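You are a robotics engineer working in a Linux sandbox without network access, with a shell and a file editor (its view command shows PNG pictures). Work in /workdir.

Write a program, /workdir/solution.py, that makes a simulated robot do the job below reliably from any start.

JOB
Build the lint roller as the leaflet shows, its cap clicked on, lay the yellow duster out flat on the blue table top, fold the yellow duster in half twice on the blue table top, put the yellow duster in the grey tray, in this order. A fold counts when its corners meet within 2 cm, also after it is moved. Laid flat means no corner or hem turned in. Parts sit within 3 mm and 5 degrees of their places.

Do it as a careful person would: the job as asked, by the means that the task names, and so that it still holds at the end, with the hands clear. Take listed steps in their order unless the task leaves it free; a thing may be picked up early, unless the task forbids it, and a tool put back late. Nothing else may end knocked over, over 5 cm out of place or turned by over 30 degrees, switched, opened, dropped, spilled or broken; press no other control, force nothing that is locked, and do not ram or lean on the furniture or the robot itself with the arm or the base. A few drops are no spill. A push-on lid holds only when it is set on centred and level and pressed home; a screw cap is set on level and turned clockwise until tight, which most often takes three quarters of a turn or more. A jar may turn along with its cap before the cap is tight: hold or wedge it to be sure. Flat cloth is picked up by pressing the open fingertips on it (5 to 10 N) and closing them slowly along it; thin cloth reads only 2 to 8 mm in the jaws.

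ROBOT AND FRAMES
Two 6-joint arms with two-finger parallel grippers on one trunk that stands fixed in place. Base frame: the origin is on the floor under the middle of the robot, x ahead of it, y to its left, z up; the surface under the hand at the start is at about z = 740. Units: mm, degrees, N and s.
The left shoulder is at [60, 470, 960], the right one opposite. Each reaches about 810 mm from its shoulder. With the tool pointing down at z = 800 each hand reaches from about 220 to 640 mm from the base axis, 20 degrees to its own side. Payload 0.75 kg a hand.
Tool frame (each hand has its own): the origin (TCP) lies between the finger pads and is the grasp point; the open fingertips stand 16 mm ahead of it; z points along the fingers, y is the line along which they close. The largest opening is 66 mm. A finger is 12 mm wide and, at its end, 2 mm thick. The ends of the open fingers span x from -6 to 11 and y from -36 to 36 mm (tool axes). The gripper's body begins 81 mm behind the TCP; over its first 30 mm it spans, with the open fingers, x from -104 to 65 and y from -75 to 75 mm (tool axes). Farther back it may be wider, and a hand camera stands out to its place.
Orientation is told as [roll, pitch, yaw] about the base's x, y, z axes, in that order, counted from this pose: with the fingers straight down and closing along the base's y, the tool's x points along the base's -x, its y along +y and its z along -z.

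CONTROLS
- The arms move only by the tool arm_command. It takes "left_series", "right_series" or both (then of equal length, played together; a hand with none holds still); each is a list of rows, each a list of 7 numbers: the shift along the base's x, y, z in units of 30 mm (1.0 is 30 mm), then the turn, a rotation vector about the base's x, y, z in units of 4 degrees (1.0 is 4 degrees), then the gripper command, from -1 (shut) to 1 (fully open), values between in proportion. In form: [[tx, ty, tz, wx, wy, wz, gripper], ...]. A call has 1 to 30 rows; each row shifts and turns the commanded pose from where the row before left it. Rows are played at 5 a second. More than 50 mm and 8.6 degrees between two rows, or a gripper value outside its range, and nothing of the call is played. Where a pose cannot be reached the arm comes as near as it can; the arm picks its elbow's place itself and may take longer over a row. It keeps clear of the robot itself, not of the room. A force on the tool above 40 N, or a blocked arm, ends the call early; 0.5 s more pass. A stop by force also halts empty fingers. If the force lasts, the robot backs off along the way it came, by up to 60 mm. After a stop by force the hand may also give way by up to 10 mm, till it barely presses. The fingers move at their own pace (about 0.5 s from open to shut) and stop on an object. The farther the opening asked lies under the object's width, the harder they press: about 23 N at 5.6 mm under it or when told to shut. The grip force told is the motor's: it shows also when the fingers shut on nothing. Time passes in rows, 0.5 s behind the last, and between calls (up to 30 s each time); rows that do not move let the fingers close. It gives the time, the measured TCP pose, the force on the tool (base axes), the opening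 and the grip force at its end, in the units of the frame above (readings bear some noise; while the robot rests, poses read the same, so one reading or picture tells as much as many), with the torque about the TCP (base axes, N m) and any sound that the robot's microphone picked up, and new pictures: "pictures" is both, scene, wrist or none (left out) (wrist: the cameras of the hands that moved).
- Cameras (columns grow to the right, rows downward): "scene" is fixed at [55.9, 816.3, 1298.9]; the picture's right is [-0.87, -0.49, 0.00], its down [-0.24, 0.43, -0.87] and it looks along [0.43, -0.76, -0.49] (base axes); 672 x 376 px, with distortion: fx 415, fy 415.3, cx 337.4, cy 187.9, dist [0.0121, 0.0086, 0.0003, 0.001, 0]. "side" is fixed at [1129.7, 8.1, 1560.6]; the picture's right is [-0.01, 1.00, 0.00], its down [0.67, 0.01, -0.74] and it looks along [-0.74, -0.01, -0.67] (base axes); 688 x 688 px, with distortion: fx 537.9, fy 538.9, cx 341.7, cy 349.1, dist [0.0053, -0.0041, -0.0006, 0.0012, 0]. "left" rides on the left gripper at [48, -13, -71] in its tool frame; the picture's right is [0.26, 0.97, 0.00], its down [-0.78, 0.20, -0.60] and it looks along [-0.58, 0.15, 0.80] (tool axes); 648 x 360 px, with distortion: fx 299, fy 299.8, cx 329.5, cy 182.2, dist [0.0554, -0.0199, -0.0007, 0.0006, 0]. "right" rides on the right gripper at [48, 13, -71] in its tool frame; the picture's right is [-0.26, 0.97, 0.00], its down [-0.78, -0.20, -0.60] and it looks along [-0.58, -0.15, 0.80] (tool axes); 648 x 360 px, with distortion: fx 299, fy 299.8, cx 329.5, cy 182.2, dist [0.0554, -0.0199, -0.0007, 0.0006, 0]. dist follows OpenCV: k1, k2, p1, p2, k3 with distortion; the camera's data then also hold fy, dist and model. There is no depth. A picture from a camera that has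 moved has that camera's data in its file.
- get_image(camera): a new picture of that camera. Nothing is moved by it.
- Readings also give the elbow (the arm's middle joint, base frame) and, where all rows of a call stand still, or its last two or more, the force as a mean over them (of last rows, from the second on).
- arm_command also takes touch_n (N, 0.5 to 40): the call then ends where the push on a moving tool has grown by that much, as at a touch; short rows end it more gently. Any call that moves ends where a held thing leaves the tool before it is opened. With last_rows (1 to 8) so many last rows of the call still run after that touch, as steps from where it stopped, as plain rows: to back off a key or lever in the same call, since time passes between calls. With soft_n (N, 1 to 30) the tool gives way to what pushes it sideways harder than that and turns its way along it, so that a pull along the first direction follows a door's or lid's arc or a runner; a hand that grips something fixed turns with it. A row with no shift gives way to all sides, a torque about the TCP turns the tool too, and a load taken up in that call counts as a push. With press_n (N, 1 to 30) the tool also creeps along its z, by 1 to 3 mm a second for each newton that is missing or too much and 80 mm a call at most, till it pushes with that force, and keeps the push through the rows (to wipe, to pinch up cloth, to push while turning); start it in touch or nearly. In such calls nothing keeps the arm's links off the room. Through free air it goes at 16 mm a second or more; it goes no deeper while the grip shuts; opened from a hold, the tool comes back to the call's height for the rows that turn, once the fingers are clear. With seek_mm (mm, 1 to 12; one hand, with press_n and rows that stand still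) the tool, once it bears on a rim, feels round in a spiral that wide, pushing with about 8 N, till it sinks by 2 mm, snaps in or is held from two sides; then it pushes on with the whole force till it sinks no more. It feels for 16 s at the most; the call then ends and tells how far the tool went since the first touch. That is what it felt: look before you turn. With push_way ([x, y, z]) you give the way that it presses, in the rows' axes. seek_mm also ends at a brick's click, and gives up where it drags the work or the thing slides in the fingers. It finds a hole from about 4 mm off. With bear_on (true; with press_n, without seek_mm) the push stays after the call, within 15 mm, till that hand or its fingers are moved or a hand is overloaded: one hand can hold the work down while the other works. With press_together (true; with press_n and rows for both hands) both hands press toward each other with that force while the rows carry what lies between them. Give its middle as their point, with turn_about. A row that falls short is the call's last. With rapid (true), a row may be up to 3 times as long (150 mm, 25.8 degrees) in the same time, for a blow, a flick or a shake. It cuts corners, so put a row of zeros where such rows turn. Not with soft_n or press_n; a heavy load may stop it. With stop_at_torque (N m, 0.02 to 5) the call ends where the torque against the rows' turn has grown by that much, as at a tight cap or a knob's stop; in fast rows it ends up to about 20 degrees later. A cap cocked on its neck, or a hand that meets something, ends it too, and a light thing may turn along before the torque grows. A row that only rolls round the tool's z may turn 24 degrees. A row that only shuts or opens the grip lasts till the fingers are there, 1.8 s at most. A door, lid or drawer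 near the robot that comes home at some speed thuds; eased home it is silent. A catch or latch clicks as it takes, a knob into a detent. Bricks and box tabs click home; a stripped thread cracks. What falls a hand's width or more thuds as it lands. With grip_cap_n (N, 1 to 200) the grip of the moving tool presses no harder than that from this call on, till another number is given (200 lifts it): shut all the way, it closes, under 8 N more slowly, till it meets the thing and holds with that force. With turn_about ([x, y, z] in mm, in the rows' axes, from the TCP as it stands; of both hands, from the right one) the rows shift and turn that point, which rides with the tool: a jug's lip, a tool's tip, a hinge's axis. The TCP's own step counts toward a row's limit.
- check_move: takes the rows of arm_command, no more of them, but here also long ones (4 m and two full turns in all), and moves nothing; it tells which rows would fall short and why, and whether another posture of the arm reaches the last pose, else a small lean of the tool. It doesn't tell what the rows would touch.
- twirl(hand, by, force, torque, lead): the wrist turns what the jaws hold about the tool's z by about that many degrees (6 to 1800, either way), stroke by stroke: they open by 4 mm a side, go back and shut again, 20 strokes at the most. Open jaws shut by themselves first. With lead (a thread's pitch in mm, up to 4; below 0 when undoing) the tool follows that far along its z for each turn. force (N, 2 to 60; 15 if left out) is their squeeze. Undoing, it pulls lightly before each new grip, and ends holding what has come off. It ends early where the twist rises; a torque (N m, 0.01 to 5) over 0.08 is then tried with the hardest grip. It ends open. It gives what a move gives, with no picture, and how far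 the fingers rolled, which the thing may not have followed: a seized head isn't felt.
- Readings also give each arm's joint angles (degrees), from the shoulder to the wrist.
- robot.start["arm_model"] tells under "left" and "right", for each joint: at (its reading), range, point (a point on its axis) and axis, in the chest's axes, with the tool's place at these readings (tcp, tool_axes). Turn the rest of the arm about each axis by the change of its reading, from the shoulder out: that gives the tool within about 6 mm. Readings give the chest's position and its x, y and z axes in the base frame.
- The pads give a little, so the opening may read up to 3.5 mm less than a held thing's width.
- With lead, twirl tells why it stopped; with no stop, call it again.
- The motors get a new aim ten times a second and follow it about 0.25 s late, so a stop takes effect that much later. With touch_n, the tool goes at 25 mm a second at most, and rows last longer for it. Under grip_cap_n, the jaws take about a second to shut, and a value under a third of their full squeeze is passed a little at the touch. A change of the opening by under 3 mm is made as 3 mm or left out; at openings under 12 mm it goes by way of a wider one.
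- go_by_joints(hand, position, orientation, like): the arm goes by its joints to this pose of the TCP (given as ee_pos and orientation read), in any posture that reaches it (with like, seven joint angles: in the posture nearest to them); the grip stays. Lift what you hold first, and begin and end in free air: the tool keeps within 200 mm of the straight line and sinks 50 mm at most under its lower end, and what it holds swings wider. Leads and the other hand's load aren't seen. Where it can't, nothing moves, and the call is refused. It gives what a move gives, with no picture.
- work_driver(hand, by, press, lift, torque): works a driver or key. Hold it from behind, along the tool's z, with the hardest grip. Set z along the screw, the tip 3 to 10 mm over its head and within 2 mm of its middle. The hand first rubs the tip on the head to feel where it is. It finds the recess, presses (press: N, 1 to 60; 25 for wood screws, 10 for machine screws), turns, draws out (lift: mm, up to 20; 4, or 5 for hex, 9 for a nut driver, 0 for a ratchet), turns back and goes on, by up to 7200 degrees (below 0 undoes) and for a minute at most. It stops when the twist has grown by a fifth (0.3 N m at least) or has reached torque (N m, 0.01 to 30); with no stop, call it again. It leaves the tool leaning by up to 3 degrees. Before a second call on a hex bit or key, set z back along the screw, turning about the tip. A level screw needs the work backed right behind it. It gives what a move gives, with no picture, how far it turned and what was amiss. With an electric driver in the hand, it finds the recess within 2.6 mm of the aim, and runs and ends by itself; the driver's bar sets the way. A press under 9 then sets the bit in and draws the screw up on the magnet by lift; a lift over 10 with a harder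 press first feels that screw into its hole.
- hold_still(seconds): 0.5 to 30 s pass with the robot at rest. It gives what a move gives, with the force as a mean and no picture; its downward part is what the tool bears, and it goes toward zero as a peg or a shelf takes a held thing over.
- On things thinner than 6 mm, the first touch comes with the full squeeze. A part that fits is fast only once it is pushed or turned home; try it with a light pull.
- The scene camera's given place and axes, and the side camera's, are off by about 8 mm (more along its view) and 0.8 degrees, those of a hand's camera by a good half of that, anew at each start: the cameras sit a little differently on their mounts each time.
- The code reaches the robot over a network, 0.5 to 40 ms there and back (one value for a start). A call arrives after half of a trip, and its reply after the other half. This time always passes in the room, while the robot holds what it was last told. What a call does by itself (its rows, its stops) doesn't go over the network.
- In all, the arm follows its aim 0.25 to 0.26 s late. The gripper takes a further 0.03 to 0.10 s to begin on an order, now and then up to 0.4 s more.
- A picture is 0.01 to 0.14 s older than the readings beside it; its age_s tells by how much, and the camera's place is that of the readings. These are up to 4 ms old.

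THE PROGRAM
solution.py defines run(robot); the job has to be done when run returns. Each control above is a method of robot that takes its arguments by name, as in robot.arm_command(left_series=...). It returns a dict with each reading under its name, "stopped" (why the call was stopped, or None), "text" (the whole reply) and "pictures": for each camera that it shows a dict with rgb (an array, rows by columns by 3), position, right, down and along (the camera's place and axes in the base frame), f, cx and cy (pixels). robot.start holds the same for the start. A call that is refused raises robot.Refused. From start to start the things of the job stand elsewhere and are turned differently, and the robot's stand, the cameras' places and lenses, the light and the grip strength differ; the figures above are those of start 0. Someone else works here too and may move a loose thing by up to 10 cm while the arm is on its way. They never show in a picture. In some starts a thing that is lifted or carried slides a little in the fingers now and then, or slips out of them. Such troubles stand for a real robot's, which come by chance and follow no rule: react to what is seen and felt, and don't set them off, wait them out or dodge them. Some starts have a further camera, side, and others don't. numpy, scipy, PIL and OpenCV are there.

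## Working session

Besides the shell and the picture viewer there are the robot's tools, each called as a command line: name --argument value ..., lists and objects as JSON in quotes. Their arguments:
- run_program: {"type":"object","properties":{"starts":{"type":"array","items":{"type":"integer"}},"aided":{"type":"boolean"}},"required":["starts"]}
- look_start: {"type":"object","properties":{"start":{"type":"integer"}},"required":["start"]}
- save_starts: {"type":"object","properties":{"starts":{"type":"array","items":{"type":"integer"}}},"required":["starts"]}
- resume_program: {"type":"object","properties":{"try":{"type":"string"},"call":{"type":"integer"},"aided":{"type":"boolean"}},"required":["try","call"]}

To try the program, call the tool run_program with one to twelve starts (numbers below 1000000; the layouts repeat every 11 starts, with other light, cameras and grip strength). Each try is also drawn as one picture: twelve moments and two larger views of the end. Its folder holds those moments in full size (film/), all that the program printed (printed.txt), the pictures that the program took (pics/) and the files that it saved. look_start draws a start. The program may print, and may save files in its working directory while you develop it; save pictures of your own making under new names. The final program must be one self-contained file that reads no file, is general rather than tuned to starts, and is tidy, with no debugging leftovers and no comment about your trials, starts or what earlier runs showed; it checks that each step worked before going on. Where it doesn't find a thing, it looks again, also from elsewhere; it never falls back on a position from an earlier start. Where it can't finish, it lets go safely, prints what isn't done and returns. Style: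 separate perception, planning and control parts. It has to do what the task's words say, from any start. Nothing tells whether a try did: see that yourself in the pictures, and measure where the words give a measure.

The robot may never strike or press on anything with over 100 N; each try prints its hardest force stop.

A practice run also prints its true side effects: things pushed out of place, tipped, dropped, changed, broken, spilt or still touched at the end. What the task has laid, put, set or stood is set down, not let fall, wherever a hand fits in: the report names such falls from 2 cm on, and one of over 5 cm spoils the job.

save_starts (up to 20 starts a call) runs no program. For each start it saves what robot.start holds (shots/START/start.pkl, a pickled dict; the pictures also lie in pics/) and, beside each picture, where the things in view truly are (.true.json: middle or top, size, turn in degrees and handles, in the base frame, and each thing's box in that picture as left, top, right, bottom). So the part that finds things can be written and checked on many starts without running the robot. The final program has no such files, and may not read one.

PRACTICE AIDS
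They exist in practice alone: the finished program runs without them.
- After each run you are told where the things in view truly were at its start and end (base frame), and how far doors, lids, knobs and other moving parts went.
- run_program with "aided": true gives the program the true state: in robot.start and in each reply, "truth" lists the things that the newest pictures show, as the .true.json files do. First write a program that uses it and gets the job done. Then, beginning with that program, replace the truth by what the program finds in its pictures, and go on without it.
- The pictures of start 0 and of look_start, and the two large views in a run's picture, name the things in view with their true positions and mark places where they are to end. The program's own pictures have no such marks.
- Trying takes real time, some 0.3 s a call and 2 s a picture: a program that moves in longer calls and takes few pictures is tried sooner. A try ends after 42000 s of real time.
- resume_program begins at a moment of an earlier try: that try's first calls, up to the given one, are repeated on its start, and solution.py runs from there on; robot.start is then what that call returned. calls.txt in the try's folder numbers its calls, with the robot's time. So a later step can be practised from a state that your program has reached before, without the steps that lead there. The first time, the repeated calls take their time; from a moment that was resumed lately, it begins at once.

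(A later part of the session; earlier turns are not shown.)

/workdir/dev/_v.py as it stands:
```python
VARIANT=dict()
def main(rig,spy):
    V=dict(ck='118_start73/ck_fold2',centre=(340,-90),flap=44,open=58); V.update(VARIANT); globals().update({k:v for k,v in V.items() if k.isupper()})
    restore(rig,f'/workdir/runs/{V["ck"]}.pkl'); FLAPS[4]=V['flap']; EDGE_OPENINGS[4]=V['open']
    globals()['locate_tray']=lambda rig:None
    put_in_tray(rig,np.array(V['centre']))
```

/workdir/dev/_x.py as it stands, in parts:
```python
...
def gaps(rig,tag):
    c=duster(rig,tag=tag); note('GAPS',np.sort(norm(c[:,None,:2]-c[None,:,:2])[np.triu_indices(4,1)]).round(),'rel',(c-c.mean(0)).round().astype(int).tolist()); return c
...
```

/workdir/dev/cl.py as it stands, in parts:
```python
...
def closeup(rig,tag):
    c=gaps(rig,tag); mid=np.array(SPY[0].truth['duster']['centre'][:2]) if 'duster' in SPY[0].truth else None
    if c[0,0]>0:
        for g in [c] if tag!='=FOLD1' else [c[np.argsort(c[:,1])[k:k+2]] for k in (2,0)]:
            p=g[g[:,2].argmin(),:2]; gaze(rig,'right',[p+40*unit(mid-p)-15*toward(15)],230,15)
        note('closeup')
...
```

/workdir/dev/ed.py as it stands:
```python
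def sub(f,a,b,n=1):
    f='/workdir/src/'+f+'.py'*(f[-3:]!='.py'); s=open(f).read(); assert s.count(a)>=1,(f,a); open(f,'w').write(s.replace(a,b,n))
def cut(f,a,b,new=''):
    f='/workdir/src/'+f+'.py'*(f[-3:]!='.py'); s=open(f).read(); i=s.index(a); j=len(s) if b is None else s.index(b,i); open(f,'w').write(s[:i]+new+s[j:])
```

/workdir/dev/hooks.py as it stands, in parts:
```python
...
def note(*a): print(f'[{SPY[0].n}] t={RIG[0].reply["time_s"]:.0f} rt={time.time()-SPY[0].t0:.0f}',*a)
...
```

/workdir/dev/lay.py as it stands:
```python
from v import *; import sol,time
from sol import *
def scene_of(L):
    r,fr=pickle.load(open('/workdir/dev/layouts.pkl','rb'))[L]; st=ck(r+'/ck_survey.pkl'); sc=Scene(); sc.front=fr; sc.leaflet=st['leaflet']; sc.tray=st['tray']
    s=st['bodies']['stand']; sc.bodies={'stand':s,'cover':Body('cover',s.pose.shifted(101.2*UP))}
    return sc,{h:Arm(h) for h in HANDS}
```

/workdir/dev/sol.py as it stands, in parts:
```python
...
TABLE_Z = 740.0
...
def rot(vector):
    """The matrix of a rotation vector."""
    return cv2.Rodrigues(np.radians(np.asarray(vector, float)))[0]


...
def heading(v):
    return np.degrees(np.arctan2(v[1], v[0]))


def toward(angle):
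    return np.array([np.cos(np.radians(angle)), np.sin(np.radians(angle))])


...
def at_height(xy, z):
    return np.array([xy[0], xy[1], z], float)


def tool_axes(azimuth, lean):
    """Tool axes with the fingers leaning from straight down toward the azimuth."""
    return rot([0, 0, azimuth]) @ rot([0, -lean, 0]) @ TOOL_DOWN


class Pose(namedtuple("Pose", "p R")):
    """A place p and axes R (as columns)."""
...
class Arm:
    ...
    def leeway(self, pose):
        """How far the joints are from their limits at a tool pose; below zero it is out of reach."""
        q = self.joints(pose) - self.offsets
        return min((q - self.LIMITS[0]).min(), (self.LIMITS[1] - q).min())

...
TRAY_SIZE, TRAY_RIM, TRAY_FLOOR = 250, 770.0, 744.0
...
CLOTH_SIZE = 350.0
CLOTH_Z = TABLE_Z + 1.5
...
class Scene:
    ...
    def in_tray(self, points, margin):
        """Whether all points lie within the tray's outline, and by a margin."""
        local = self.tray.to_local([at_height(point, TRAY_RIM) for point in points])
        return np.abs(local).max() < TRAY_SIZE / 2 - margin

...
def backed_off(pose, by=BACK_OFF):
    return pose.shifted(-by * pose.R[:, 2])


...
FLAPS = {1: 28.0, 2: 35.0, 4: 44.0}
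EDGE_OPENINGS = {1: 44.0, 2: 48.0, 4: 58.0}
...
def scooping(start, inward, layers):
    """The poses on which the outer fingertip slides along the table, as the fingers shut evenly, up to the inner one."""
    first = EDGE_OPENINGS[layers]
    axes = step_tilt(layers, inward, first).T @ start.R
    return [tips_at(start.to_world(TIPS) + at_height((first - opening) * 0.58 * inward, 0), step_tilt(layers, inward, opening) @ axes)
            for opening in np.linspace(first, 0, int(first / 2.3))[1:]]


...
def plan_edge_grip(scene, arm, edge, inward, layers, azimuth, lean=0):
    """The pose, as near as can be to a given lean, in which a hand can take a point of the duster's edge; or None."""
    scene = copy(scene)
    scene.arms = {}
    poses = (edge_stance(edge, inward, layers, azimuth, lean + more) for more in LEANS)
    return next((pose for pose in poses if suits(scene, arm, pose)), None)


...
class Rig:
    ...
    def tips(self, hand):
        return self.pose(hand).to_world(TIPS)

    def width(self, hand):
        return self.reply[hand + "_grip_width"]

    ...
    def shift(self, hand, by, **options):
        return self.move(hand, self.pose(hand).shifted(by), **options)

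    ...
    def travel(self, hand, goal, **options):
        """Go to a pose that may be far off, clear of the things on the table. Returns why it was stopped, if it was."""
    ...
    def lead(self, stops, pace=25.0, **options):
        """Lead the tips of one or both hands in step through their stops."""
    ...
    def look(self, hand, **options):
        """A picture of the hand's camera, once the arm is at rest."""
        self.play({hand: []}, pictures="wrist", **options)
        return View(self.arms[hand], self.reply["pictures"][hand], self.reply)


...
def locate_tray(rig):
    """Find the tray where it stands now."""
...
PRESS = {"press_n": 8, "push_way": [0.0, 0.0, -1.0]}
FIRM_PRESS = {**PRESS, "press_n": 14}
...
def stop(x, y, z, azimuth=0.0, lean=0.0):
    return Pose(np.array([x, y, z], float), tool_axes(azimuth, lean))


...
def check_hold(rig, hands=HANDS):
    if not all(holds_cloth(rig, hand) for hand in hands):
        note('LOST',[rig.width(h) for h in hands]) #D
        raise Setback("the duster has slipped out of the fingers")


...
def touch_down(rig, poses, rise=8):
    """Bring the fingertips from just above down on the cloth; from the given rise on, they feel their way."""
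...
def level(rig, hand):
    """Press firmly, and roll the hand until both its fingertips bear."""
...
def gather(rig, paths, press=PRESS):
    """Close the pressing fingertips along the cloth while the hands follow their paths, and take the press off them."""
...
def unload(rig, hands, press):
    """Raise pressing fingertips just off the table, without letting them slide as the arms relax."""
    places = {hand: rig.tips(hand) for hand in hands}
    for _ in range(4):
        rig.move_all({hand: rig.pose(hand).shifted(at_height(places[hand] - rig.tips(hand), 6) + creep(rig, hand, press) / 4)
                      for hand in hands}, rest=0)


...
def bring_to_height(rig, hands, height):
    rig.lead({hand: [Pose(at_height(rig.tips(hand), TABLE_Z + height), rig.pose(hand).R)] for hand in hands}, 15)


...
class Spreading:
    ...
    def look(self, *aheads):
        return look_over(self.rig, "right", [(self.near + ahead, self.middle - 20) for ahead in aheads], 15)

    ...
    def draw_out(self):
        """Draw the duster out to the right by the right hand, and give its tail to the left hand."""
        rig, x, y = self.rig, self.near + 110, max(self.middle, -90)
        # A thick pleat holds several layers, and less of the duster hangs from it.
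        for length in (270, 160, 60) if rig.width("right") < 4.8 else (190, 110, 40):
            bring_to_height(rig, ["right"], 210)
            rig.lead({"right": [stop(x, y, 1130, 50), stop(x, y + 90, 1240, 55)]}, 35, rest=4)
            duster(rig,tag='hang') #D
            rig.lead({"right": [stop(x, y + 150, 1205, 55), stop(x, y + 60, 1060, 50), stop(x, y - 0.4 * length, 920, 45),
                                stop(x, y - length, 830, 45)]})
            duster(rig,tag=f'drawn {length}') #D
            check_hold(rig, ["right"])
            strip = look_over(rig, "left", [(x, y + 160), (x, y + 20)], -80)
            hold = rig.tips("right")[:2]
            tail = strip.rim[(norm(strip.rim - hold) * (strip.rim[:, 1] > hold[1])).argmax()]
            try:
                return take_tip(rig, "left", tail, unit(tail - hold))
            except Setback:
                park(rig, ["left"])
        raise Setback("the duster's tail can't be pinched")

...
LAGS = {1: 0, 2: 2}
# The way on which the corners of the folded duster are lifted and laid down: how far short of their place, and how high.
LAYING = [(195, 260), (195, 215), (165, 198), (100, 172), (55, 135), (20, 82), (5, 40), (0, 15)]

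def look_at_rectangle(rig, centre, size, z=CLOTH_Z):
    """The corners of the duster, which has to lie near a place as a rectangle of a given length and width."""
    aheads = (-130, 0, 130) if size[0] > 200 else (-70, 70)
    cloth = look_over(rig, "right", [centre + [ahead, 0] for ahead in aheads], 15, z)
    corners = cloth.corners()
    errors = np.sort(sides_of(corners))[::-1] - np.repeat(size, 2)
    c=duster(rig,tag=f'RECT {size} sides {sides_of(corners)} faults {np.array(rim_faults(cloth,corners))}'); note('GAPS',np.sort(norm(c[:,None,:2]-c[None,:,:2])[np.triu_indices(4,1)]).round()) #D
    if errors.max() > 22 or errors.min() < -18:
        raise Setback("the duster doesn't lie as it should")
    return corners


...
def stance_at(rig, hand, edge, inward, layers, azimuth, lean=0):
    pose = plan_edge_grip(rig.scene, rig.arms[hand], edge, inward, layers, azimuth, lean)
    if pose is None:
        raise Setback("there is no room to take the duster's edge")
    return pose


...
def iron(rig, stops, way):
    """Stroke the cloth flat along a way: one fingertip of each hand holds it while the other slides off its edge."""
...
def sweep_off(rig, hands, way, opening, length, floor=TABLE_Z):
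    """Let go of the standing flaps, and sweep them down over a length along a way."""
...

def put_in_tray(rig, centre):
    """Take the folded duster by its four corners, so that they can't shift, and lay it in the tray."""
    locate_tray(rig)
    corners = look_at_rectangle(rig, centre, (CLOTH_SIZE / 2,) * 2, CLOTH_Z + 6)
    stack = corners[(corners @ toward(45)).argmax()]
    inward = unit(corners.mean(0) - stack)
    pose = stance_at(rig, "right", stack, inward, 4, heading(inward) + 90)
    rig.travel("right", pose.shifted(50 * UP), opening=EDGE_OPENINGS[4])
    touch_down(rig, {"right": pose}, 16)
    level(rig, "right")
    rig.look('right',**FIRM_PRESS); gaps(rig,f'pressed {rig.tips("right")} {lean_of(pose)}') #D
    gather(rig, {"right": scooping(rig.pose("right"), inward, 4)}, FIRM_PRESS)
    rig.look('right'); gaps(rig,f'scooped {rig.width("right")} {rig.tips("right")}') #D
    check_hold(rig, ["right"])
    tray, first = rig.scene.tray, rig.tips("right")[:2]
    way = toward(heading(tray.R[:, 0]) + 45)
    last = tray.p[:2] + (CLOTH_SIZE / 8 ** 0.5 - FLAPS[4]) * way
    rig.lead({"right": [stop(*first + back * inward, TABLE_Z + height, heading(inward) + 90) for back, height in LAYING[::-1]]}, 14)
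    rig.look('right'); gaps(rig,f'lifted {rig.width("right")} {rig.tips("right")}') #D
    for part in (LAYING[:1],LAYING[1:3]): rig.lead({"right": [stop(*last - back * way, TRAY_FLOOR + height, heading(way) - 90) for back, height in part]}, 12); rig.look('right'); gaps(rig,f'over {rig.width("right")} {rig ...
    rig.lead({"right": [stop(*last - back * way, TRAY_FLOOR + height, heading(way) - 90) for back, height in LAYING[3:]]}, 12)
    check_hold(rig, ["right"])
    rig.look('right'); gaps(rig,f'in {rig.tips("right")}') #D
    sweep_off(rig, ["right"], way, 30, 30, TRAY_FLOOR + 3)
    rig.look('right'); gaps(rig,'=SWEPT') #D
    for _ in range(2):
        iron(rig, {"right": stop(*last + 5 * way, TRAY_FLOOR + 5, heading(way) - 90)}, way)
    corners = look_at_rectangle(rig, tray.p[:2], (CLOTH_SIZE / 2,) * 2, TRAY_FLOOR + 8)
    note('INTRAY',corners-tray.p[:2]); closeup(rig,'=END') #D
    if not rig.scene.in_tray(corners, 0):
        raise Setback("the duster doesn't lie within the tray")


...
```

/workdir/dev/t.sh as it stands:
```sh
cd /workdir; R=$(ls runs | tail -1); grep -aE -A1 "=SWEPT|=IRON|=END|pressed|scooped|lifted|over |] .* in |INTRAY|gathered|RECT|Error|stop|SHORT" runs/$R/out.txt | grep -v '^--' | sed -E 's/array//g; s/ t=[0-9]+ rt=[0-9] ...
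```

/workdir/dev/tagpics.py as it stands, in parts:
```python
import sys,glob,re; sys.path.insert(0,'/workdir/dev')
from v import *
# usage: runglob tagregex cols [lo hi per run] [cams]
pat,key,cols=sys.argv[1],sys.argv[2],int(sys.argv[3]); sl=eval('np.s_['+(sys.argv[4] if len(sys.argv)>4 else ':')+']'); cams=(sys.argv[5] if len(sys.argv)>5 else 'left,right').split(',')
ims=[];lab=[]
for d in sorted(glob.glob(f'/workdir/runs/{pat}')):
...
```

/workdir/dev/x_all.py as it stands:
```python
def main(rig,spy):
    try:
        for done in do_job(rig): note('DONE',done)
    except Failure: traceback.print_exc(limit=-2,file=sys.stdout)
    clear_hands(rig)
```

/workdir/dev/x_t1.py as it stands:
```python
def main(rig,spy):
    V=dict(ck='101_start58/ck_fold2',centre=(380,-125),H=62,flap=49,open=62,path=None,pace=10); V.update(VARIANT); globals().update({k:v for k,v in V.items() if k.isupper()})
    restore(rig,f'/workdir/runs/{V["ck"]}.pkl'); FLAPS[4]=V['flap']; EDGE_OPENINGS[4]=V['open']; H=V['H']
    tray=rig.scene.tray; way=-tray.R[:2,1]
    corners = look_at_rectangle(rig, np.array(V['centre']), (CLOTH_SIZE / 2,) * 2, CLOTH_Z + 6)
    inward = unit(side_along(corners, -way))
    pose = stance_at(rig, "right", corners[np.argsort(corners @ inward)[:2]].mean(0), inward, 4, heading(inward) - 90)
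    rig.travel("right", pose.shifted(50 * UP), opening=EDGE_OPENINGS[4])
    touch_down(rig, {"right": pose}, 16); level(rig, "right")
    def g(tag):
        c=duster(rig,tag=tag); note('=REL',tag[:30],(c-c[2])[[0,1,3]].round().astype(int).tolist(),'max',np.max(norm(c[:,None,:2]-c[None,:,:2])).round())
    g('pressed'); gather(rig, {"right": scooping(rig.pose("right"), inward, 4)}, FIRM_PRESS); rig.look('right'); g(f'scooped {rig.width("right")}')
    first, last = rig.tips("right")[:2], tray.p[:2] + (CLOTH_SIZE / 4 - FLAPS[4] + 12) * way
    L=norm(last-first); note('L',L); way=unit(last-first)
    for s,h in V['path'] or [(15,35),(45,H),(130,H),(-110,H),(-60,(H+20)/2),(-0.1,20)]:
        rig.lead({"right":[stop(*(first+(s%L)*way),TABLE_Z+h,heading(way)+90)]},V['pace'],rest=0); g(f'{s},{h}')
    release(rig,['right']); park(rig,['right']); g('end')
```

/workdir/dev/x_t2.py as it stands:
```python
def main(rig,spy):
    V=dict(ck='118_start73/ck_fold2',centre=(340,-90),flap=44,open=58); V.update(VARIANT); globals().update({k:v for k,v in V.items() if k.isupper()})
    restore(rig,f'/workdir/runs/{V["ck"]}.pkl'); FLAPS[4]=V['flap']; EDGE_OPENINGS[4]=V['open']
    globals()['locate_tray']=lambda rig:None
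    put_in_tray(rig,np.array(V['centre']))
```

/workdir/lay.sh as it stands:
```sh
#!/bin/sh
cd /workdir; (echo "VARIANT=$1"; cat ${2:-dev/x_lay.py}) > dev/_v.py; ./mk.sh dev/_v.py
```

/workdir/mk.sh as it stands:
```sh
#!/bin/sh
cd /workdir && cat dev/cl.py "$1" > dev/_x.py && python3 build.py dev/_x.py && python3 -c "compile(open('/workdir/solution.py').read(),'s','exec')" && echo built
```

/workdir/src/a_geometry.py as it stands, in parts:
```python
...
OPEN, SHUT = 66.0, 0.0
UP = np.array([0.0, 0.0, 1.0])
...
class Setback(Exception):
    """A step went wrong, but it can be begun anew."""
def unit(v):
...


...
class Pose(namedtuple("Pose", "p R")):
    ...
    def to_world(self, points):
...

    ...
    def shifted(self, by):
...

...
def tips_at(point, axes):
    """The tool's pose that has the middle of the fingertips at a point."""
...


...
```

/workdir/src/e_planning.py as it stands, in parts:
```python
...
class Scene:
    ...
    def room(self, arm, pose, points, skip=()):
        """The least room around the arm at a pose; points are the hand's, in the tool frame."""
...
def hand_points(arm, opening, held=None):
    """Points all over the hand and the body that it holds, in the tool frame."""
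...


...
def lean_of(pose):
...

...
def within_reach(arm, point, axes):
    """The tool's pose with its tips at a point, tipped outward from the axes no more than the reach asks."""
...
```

View /workdir/view/m.png

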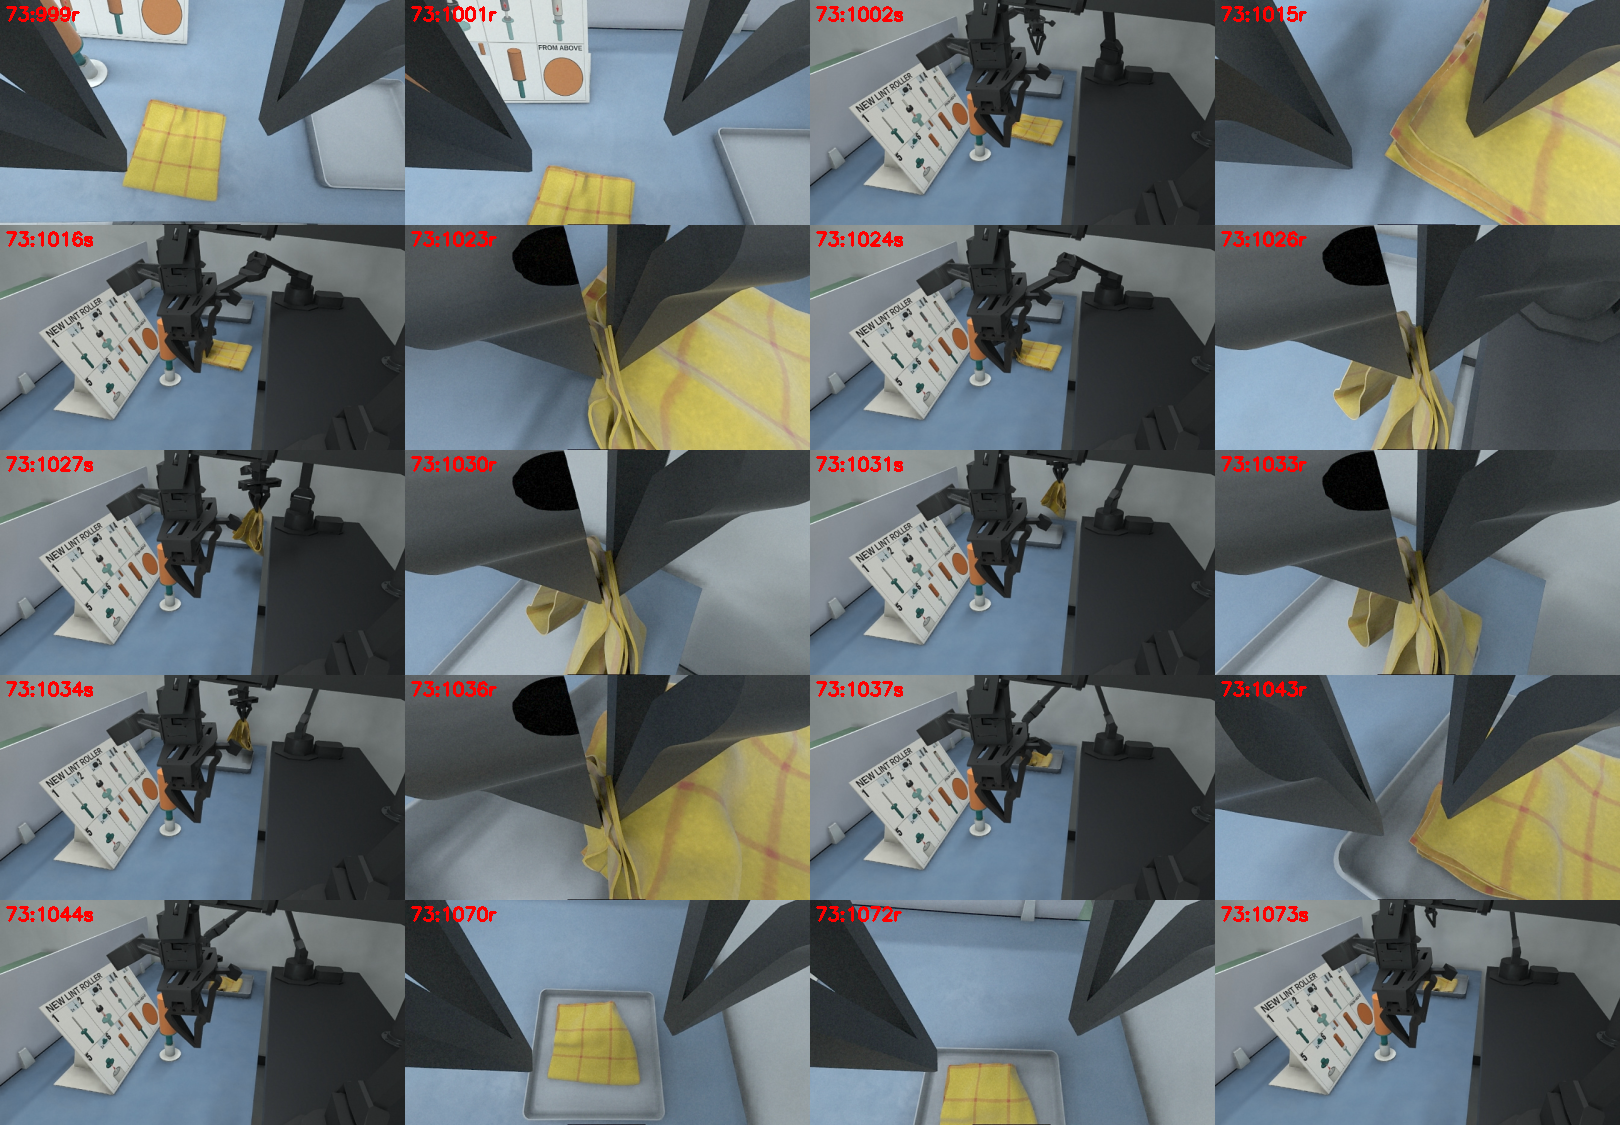

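```bash
cd /workdir && python3 - <<'E'
import sys; sys.path.insert(0,'dev')
from ed import *
cut('j_folding','    rig.lead({"right": [stop(*first + back','    check_hold(rig, ["right"])\n    rig.look(\'right\'); gaps(rig,f\'in','''    stops = towing(first, heading(-inward), last, heading(way))
    for part in (stops[:4],stops[4:7],stops[7:8],stops[8:9]): rig.lead({"right": part}, 10,rest=0); rig.look('right'); gaps(rig,f'over {rig.width("right")} {rig.tips("right")}') #D
    stops=stops[9:] #D
    rig.lead({"right": stops}, 10)
''')
sub('j_folding','tray.R[:, 0]) + 45)','tray.R[:, 0]) - 45)')
cut('j_folding','# The way on which the corners of the folded','\n\ndef look_at','')
s=open('src/e_planning.py').read()+'''

# Towed by its corners, the folded duster turns about a point this far behind the fingers.
TOW_LENGTH = 144.0


def towing(first, first_heading, last, last_heading):
    """The stops on which a hand swings the folded duster round, draws it over the tray's wall and swings it into place."""
    start, goal = first - TOW_LENGTH * toward(first_heading), last - TOW_LENGTH * toward(last_heading)
    course = heading(goal - start)
    steps = np.vstack([np.linspace([*start, first_heading, 15], [*start, course, 48], 7), [*(start + goal) / 2, course, 48],
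                       np.linspace([*goal, course, 42], [*goal, last_heading, 20], 4)])
    return [Pose(at_height([x, y] + TOW_LENGTH * toward(angle), TABLE_Z + height), tool_axes(angle - 90, 0))
            for x, y, angle, height in steps]
'''
open('src/e_planning.py','w').write(s)
E
./lay.sh "dict()" dev/x_t2.py; cd dev; python3 - <<'E'
from lay import *
for L in (7,1,5):
    sc,arms=scene_of(L); a=arms['right']
    for off in (-90,90):
        last=sc.tray.p[:2]+80*toward(-45); st=towing(np.array([400,-40.]),45,last,-45)
        print(L,off,[(round(a.leeway(p)),round(lean_of(p)),round(sc.room(a,p,hand_points(a,4),['tray']))) for s in st for p in [within_reach(a,s.p,rot([0,0,off+90])@s.R)]])
E
```

```text
built
7 -90 [(13, 0, 35), (17, 0, 40), (23, 0, 46), (23, 0, 52), (5, 0, 57), (-8, 0, 62), (15, 0, 65), (-10, 0, 65), (18, 0, 62), (25, 0, 55), (26, 0, 47), (27, 0, 40)]
7 90 [(13, 0, 35), (16, 0, 40), (22, 0, 46), (29, 0, 52), (34, 0, 57), (28, 0, 62), (24, 0, 68), (21, 0, 68), (24, 0, 62), (25, 0, 55), (26, 0, 47), (27, 0, 40)]
1 -90 [(13, 0, 35), (16, 0, 40), (21, 0, 46), (26, 0, 52), (18, 0, 57), (3, 0, 62), (-10, 0, 68), (-1, 0, 68), (12, 0, 62), (16, 0, 55), (20, 0, 47), (23, 0, 40)]
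1 90 [(13, 0, 35), (16, 0, 40), (20, 0, 46), (25, 0, 52), (31, 0, 57), (34, 0, 62), (30, 0, 68), (30, 0, 68), (32, 0, 62), (33, 0, 55), (33, 0, 47), (32, 0, 40)]
5 -90 [(13, 0, 35), (17, 0, 40), (24, 0, 46), (19, 0, 52), (-1, 0, 57), (0, 0, 60), (22, 0, 65), (13, 0, 65), (-4, 0, 59), (-4, 0, 52), (9, 0, 47), (21, 0, 40)]
5 90 [(13, 0, 35), (17, 0, 40), (23, 0, 46), (30, 0, 52), (32, 0, 57), (26, 0, 62), (22, 0, 58), (19, 0, 57), (16, 0, 56), (18, 0, 55), (20, 0, 47), (22, 0, 40)]
```

```bash
cd /workdir && python3 - <<'E'
import sys; sys.path.insert(0,'dev')
from ed import *
sub('e_planning','tool_axes(angle - 90, 0))\n            for x, y','tool_axes(angle + 90, 0))\n            for x, y')
sub('j_folding','4, heading(inward) + 90)','4, heading(inward) - 90)')
sub('j_folding','TRAY_FLOOR + 5, heading(way) - 90)','TRAY_FLOOR + 5, heading(way) + 90)')
E
./lay.sh "dict()" dev/x_t2.py
```

```text
built
```

resume_program --try "118_start73" --call 997 --aided true

```text
start 73: the program ran to its end; ended at 1429 s after 81 calls; force stops 0; side effects: none; picture: runs/120_start73/film.png
truly, at the start (base frame, mm): roller drum middle [394.0, 209.0, 784.0], turned 146.0 degrees; bearing ring middle [357.0, 27.0, 746.0], turned -159.0 degrees; fresh lint roll middle [316.0, 329.0, 790.0], turned -138.0 degrees; roller cover middle [491.0, 236.0, 802.0], turned -123.0 degrees; roller end cap middle [293.0, 104.0, 749.0], turned -70.0 degrees; yellow duster middle [516.0, -216.0, 761.0], its own corners [[553.0, -104.0, 762.0], [509.0, -210.0, 741.0], [432.0, -316.0, 741.0], [584.0, -200.0, 750.0]], 18% lying open; blue table top top [560.0, -145.0, 740.0], turned -90.0 degrees; tray top [390.0, -490.0, 744.0], turned -90.0 degrees; lint roller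 handle middle [490.0, 125.0, 849.0], turned -90.0 degrees; leaflet middle [684.0, 126.0, 873.0], turned -88.0 degrees
truly, at the end (base frame, mm): roller cover middle [489.0, 125.0, 903.0], turned -97.0 degrees; yellow duster middle [405.0, -501.0, 748.0], its own corners [[492.0, -587.0, 756.0], [490.0, -584.0, 753.0], [487.0, -584.0, 745.0], [488.0, -580.0, 760.0]], 26% lying open; blue table top top [560.0, -145.0, 740.0], turned -90.0 degrees; tray top [390.0, -490.0, 744.0], turned -90.0 degrees; grey tray middle [390.0, -490.0, 755.0], turned -90.0 degrees; model drawer unit middle [330.0, 730.0, 769.0], turned -90.0 degrees
```

```bash
cd /workdir && sh dev/t.sh | grep -v "rel \|gathered"
```

```text
[1002] RECT (175.0, 175.0) sides [173.9 168.  177.6 175. ] faults [2.6 2.6] [[432, -14, 751], [430, -11, 750], [432, -10, 741], [427, -18, 754]] open 
[1002] GAPS [2. 4. 4. 6. 8. 9.]
[1016] pressed [426.6 -20.  743.7] 6.2857964716969965 [[435, -12, 753], [432, -9, 751], [435, -6, 742], [428, -17, 758]] open 0.26 top 761.0 
[1024] scooped 4.2 [398.5 -40.6 744.9] [[404, -40, 772], [395, -27, 761], [396, -35, 747], [401, -40, 772]] open 0.24 top 772.0 
[1027] over 4.2 [ 408.1 -177.5  766.7] [[404, -176, 795], [412, -165, 782], [408, -173, 769], [404, -173, 794]] open 0.24 top 795.0 
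[1030] over 4.2 [ 311.7 -263.5  796.8] [[308, -259, 825], [320, -260, 813], [312, -262, 800], [310, -258, 824]] open 0.23 top 825.0 
[1033] over 4.2 [ 338.6 -421.4  790.1] [[337, -418, 819], [349, -419, 806], [340, -420, 793], [339, -417, 818]] open 0.23 top 819.0 
[1036] over 4.2 [ 373.7 -585.5  780.7] [[373, -582, 809], [385, -583, 797], [377, -584, 784], [375, -581, 808]] open 0.23 top 809.0 
[1039] in [ 447.  -546.3  759.7] [[446, -544, 788], [457, -538, 776], [450, -543, 763], [447, -542, 788]] open 0.25 top 788.0 
[1046] =SWEPT [[477, -582, 760], [478, -574, 755], [474, -576, 745], [473, -572, 765]] open 0.26 top 765.0 
[1058] =IRON [[489, -588, 755], [487, -585, 752], [483, -584, 745], [485, -580, 760]] open 0.26 top 760.0 
[1070] =IRON [[492, -587, 756], [490, -584, 753], [487, -584, 745], [488, -580, 760]] open 0.26 top 760.0 
[1075] RECT (175.0, 175.0) sides [175.5 176.  173.7 176. ] faults [2.8 2.1] [[492, -587, 756], [490, -584, 753], [487, -584, 745], [488, -580, 760]] o
[1075] GAPS [3. 4. 4. 4. 6. 8.]
[1075] INTRAY [[-74.  -96. ]
 [101.5 -96. ]
[1076] =END [[492, -587, 756], [490, -584, 753], [487, -584, 745], [488, -580, 760]] open 0.26 top 760.0 
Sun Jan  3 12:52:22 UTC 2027
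```

View /workdir/view/m.png

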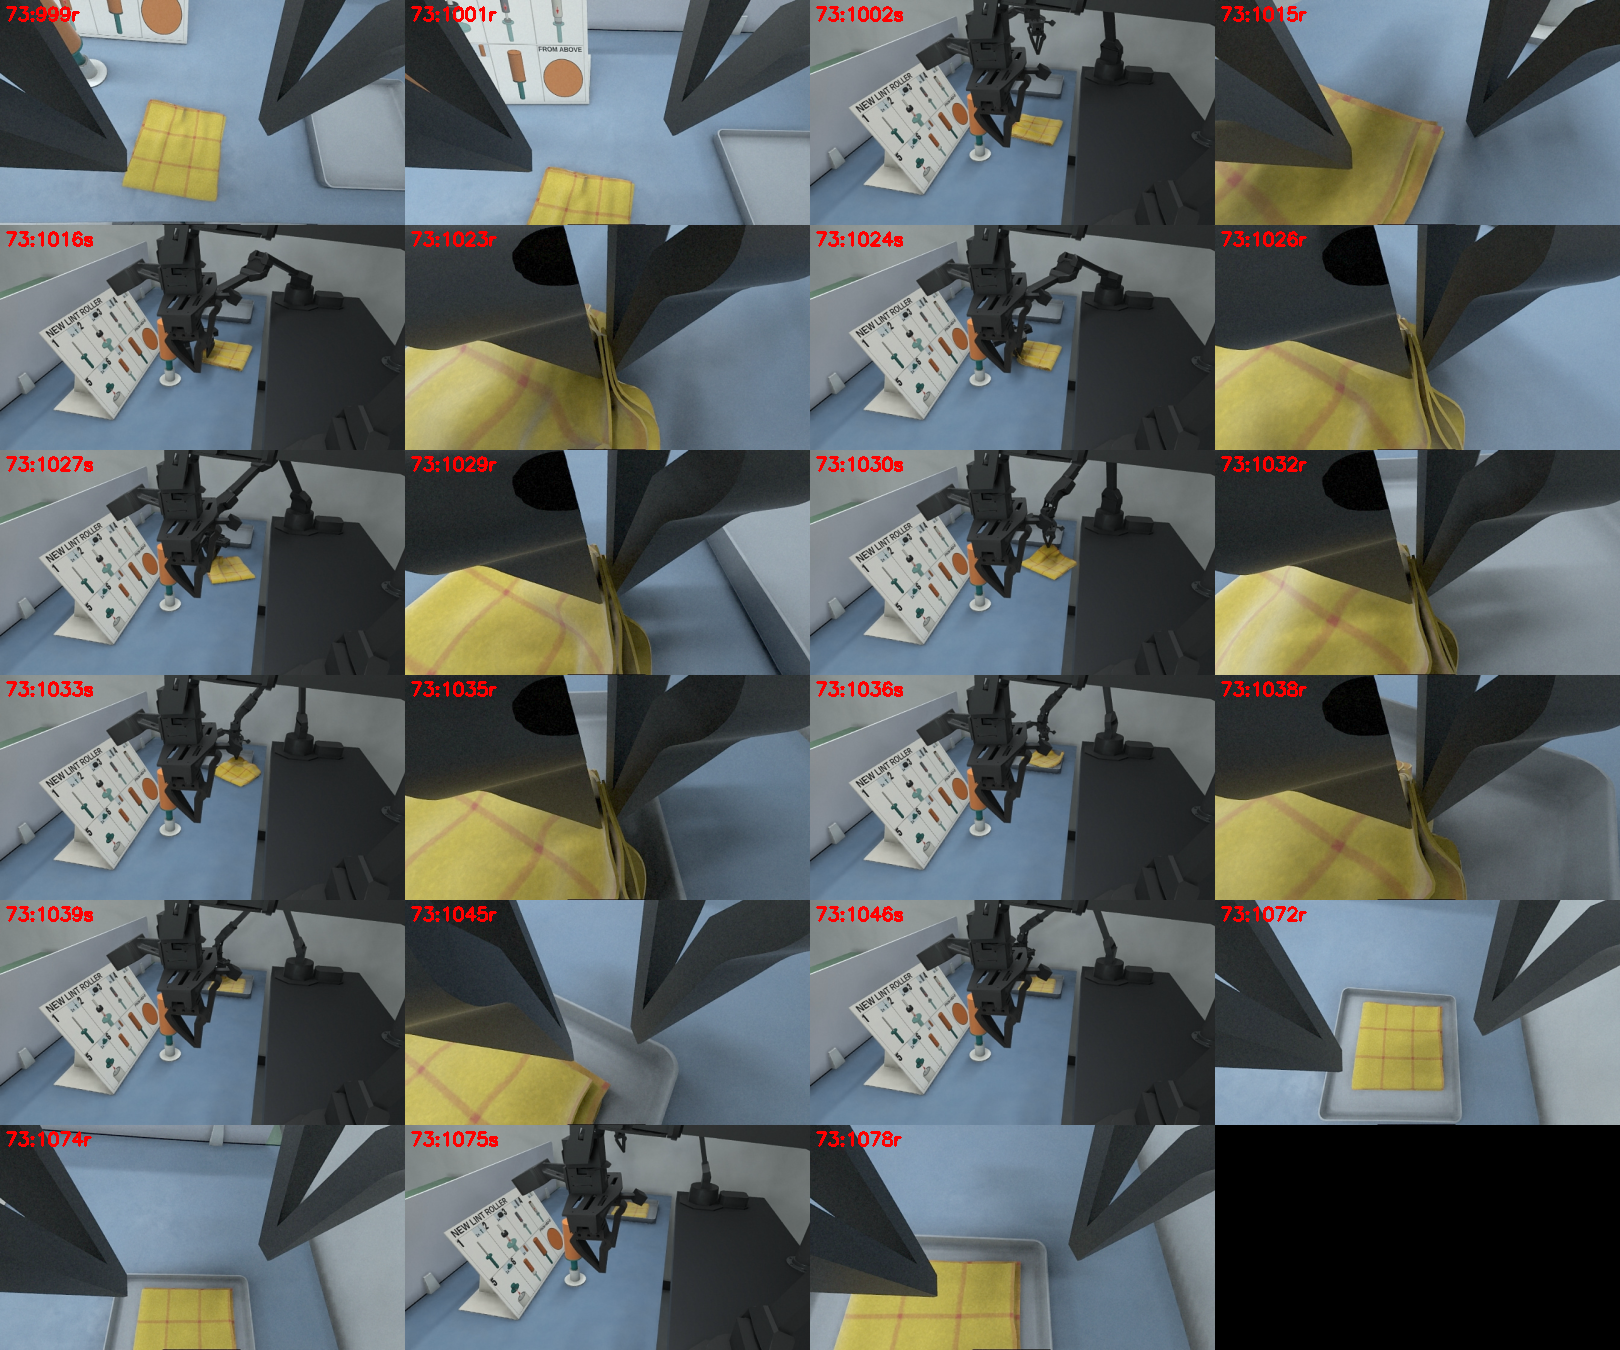

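```bash
cd /workdir/dev; grep -ah "turn to" ../runs/1[01]*/out.txt -H | sed -E 's/.*start([0-9]+).*turn to/\1/' | tr '\n' ' '; python3 - <<'E'
from lay import *
for L in (7,8,6,5,0,1,2):
    sc,arms=scene_of(L); a=arms['right']; print(L)
    for y in (70,45,20,-5):
        row=[]
        for x in (420,450,480,510):
            for ang in (35,50):
                p=plan_edge_grip(sc,a,np.array([x,y*1.]),-toward(ang),4,ang+90)
                row.append('  --   ' if p is None else f'{lean_of(p):3.0f}/{sc.room(a,p,hand_points(a,58)):3.0f}')
        print('  ',y,*row)
E
```

```text
58 [400 -45] -2 58 [400 -45] -2 64 [410 -65] -2 68 [410 -75] -2 70 [410 -75] -2 72 [400 -65] -2 73 [390 -65] -1 74 [400 -65] -2 75 [410 -65] -2 77 [410 -75] -2 79 [410 -75] -2 82 [410 -75] -2 84 [390 -75] -1 87 [410 -75] -2 73 [390 -65] -1 7
   70   --      --      --      --      --      --      --      --   
   45   --      --      --      --      --      --      --      --   
   20   --      --      --      --      --      --      --      --   
   -5   6/ 18   2/ 19   --      --      --      --      --      --   
8
   70   --      --      --      --      --      --      --      --   
   45   --      --      --      --      --      --      --      --   
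   20   --      --      --      --      --      --      --      --   
   -5   6/ 18   2/ 19   --      --      --      --      --      --   
6
   70   --      --      --      --      --      --      --      --   
   45   --      --      --      --      --      --      --      --   
   20   --      --      --      --      --      --      --      --   
   -5   6/ 18   2/ 19   --      --      --      --      --      --   
5
   70   --      --      --      --      --      --      --      --   
   45   --      --      --      --      --      --      --      --   
   20   --      --      --      --      --      --      --      --   
   -5   6/ 18   2/ 19   --      --      --      --      --      --   
0
   70   --      --      --      --      --      --      --      --   
   45   --      --      --      --      --      --      --      --   
   20   --      --      --      --      --      --      --      --   
   -5   6/ 18   2/ 19   --      --      --      --      --      --   
1
   70   --      --      --      --      --      --      --      --   
   45   --      --      --      --      --      --      --      --   
   20   --      --      --      --      --      --      --      --   
   -5   6/ 18   2/ 19   --      --      --      --      --      --   
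2
   70   --      --      --      --      --      --      --      --   
   45   --      --      --      --      --      --      --      --   
   20   --      --      --      --      --      --      --      --   
   -5   6/ 18   2/ 19   --      --      --      --      --      --   
```

```bash
cd /workdir && python3 - <<'E'
import sys; sys.path.insert(0,'dev')
from ed import *
cut('j_folding','def put_in_tray(','# ====','''def look_at_packet(rig, centre, way):
    """The middle of the twice folded duster, and its corner that lies farthest along a way."""
    corners = look_at_rectangle(rig, centre, (CLOTH_SIZE / 2,) * 2, CLOTH_Z + 6)
    return corners.mean(0), corners[(corners @ way).argmax()]


def turn_packet(rig, centre, goal, way):
    """Slide the folded duster to a place, and turn its four corners from the far left until they point a given way."""
    centre, stack = look_at_packet(rig, centre, toward(45))
    turn = heading(way) - heading(stack - centre)
    stops = [stop(*centre + share * (goal - centre), TABLE_Z + 5, 20 + (share - 0.5) * turn) for share in np.linspace(0, 1, 5)]
    pose = tips_at(*stops[0])
    rig.travel("right", backed_off(pose, 50), opening=OPEN)
    touch_down(rig, {"right": pose}, 14)
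    rig.lead({"right": stops[1:]}, 5, rest=0, **PRESS)
    unload(rig, ["right"], PRESS)
    bring_to_height(rig, ["right"], 60)


def take_packet(rig, centre, way):
    """Take the folded duster by its four corners, so that they can't shift. Returns their heading."""
    centre, stack = look_at_packet(rig, centre, way)
    inward = unit(centre - stack)
    pose = stance_at(rig, "right", stack, inward, 4, heading(inward) - 90)
    rig.travel("right", pose.shifted(50 * UP), opening=EDGE_OPENINGS[4])
    touch_down(rig, {"right": pose}, 16)
    level(rig, "right")
    rig.look('right',**FIRM_PRESS); gaps(rig,f'pressed {rig.tips("right")} {lean_of(pose)}') #D
    gather(rig, {"right": scooping(rig.pose("right"), inward, 4)}, FIRM_PRESS)
    rig.look('right'); gaps(rig,f'scooped {rig.width("right")} {rig.tips("right")}') #D
    check_hold(rig, ["right"])
    return heading(-inward)


def put_in_tray(rig, centre):
    """Draw the folded duster in over the tray's wall; the less it is lifted, the flatter it stays."""
    locate_tray(rig)
    tray = rig.scene.tray
    way, ready = toward(heading(tray.R[:, 0]) - 45), tray.to_world([-30, 275, 0])[:2]
    turn_packet(rig, centre, ready, way)
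    first_heading = take_packet(rig, ready, way)
    place = tray.p[:2] + (CLOTH_SIZE / 8 ** 0.5 - FLAPS[4] - 6) * way
    rig.lead({"right": towing(rig.tips("right")[:2], first_heading, place, heading(way))}, 10)
    check_hold(rig, ["right"])
    rig.look('right'); gaps(rig,f'in {rig.tips("right")}') #D
    sweep_off(rig, ["right"], way, 30, 30, TRAY_FLOOR + 3)
    gaps(rig,'=SWEPT') #D
    for _ in range(2):
        iron(rig, {"right": stop(*place + 3 * way, TRAY_FLOOR + 5, heading(way) + 90)}, way)
    corners = look_at_rectangle(rig, tray.p[:2], (CLOTH_SIZE / 2,) * 2, TRAY_FLOOR + 8)
    note('INTRAY',(corners-tray.p[:2]).round().tolist()); closeup(rig,'=END') #D
    if not rig.scene.in_tray(corners, 0):
        raise Setback("the duster doesn't lie within the tray")


''')
s=open('dev/cl.py').read().replace('p+40*unit(mid-p)-15*toward(15)','p+40*unit(mid-p)-20*toward(15)'); open('dev/cl.py','w').write(s)
E
./lay.sh "dict()" dev/x_t2.py; grep -n "def to_world" -A3 src/a_geometry.py; cat dev/seq.py
```

```text
built
90:    def to_world(self, points):
91-        return np.asarray(points, float) @ self.R.T + self.p
92-
93-    def to_local(self, points):
import sys,glob,re
for d in sorted(glob.glob('/workdir/runs/'+sys.argv[1])):
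    out=[]
    for l in open(d+'/out.txt',errors='replace'):
        t=re.search(r' t=(\d+) rt=(\d+)',l)
        if m:=re.search(r' hem \[.* (\d+)\s*$',l): out.append('H'+m[1])
        elif m:=re.search(r' taut (\d+)',l): out.append('t'+m[1])
        elif m:=re.search(r'FLAT\? sides \[([^]]*)\] cut ([\d.]+) stray ([\d.]+)',l): out.append('F(%s|%.0f|%.0f)'%(' '.join('%.0f'%float(x) for x in m[1].split()),float(m[2]),float(m[3])))
        elif m:=re.search(r'=FLAP (.).* seen (\w+)',l): out.append(m[1]+m[2].replace('None','-'))
        elif m:=re.search(r'=RED (.).* miss (\S+)',l): out.append('m'+m[1]+m[2].replace('None','?'))
        elif m:=re.search(r'(=FOLD\d|=END|RECT \(175.0, 175.0\))',l): out.append(f'\n    {m[1][:6]}@{t[1]}/{t[2]}' if t else m[1]); want=1
        elif (m:=re.search(r'GAPS \[([^]]*)\]',l)) and out and ('=' in out[-1] or 'RECT' in out[-1]): out.append('G'+','.join(x.rstrip('.') for x in m[1].split() if float(x)<100))
        elif 'anew' in l or 'Failure' in l or 'Error' in l: out.append('<'+l.strip().replace('Spreading the duster anew: ','')+'>\n   ')
        if t: last=t[0]
    print(d.split('/')[-1],' '.join(out).rstrip(),'|',last)
```

resume_program --try "118_start73" --call 997 --aided true

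```text
start 73: the program ran to its end; ended at 1443 s after 85 calls; force stops 0; side effects: none; picture: runs/121_start73/film.png
truly, at the start (base frame, mm): roller drum middle [394.0, 209.0, 784.0], turned 146.0 degrees; bearing ring middle [357.0, 27.0, 746.0], turned -159.0 degrees; fresh lint roll middle [316.0, 329.0, 790.0], turned -138.0 degrees; roller cover middle [491.0, 236.0, 802.0], turned -123.0 degrees; roller end cap middle [293.0, 104.0, 749.0], turned -70.0 degrees; yellow duster middle [516.0, -216.0, 761.0], its own corners [[553.0, -104.0, 762.0], [509.0, -210.0, 741.0], [432.0, -316.0, 741.0], [584.0, -200.0, 750.0]], 18% lying open; blue table top top [560.0, -145.0, 740.0], turned -90.0 degrees; tray top [390.0, -490.0, 744.0], turned -90.0 degrees; lint roller handle middle [490.0, 125.0, 849.0], turned -90.0 degrees; leaflet middle [684.0, 126.0, 873.0], turned -88.0 degrees
truly, at the end (base frame, mm): roller cover middle [489.0, 125.0, 903.0], turned -97.0 degrees; yellow duster middle [399.0, -491.0, 748.0], its own corners [[477.0, -584.0, 756.0], [477.0, -581.0, 751.0], [473.0, -579.0, 745.0], [476.0, -576.0, 761.0]], 26% lying open; blue table top top [560.0, -145.0, 740.0], turned -90.0 degrees; tray top [390.0, -490.0, 744.0], turned -90.0 degrees; grey tray middle [390.0, -490.0, 755.0], turned -90.0 degrees; model drawer unit middle [330.0, 730.0, 769.0], turned -90.0 degrees
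```

```bash
cd /workdir && sh dev/t.sh | grep -v "rel \|gathered"
```

```text
[1002] RECT (175.0, 175.0) sides [173.6 169.1 177.3 174.8] faults [3.3 2.8] [[432, -14, 751], [430, -11, 750], [432, -10, 741], [427, -18, 754]] open 
[1002] GAPS [2. 4. 4. 6. 8. 9.]
[1019] RECT (175.0, 175.0) sides [170.8 174.9 176.  173.7] faults [1.9 1.9] [[445, -292, 752], [448, -289, 751], [450, -291, 741], [441, -287, 755]] o
[1019] GAPS [ 3.  4.  5.  6.  7. 10.]
[1029] pressed [ 439.3 -280.7  743.1] 1.8772665679766825 [[448, -290, 753], [451, -286, 751], [454, -289, 742], [443, -282, 760]] open 0.26 top 761.0 
  [1030] main/put_in_tray/take_packet/gather/play stop: stopped in row 15 (right hand): the held thing left the tool; the commanded pose is now the me
[1037] scooped 4.8 [ 432.7 -270.9  761.9] [[431, -272, 795], [435, -269, 776], [436, -266, 766], [431, -270, 794]] open 0.24 top 795.0 
[1041] in [ 441.3 -542.3  763.7] [[439, -541, 797], [445, -540, 778], [446, -537, 768], [439, -539, 796]] open 0.25 top 797.0 
[1047] =SWEPT [[466, -578, 764], [466, -570, 754], [464, -573, 745], [465, -570, 767]] open 0.26 top 767.0 
[1061] =IRON [[474, -580, 758], [474, -577, 750], [470, -576, 745], [472, -572, 761]] open 0.26 top 762.0 
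[1074] =IRON [[477, -584, 756], [477, -581, 751], [473, -579, 745], [476, -576, 761]] open 0.26 top 761.0 
[1079] RECT (175.0, 175.0) sides [173.2 178.9 176.5 176.9] faults [5.1 2.4] [[477, -584, 756], [477, -581, 751], [473, -579, 745], [476, -576, 761]] o
[1079] GAPS [3. 4. 4. 5. 6. 8.]
[1079] INTRAY [[-84.0, -79.0], [89.0, -94.0], [103.0, 85.0], [-73.0, 97.0]]
[1080] =END [[477, -584, 756], [477, -581, 751], [473, -579, 745], [476, -576, 761]] open 0.26 top 761.0 
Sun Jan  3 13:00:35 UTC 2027
```

```bash
cd /workdir && python3 - <<'E'
s=open('dev/seq.py').read()
s=s.replace("r'(=FOLD\\d|=END|RECT \\(175.0, 175.0\\))'","r'(=FOLD\\d|=END)'")
s=s.replace("        elif (m:=re.search(r'GAPS","        elif m:=re.search(r'=(SWEPT|IRON)',l): out.append('='+m[1][0])\n        elif m:=re.search(r'scooped (\\S+)',l): out.append('=w'+m[1])\n        elif (m:=re.search(r'GAPS")
s=s.replace("if float(x)<100))","if float(x)<100)[-5:])")
open('dev/seq.py','w').write(s)
E
./mk.sh dev/x_all.py; python3 dev/names.py; cp -r src src_bak_121
```

```text
built
```

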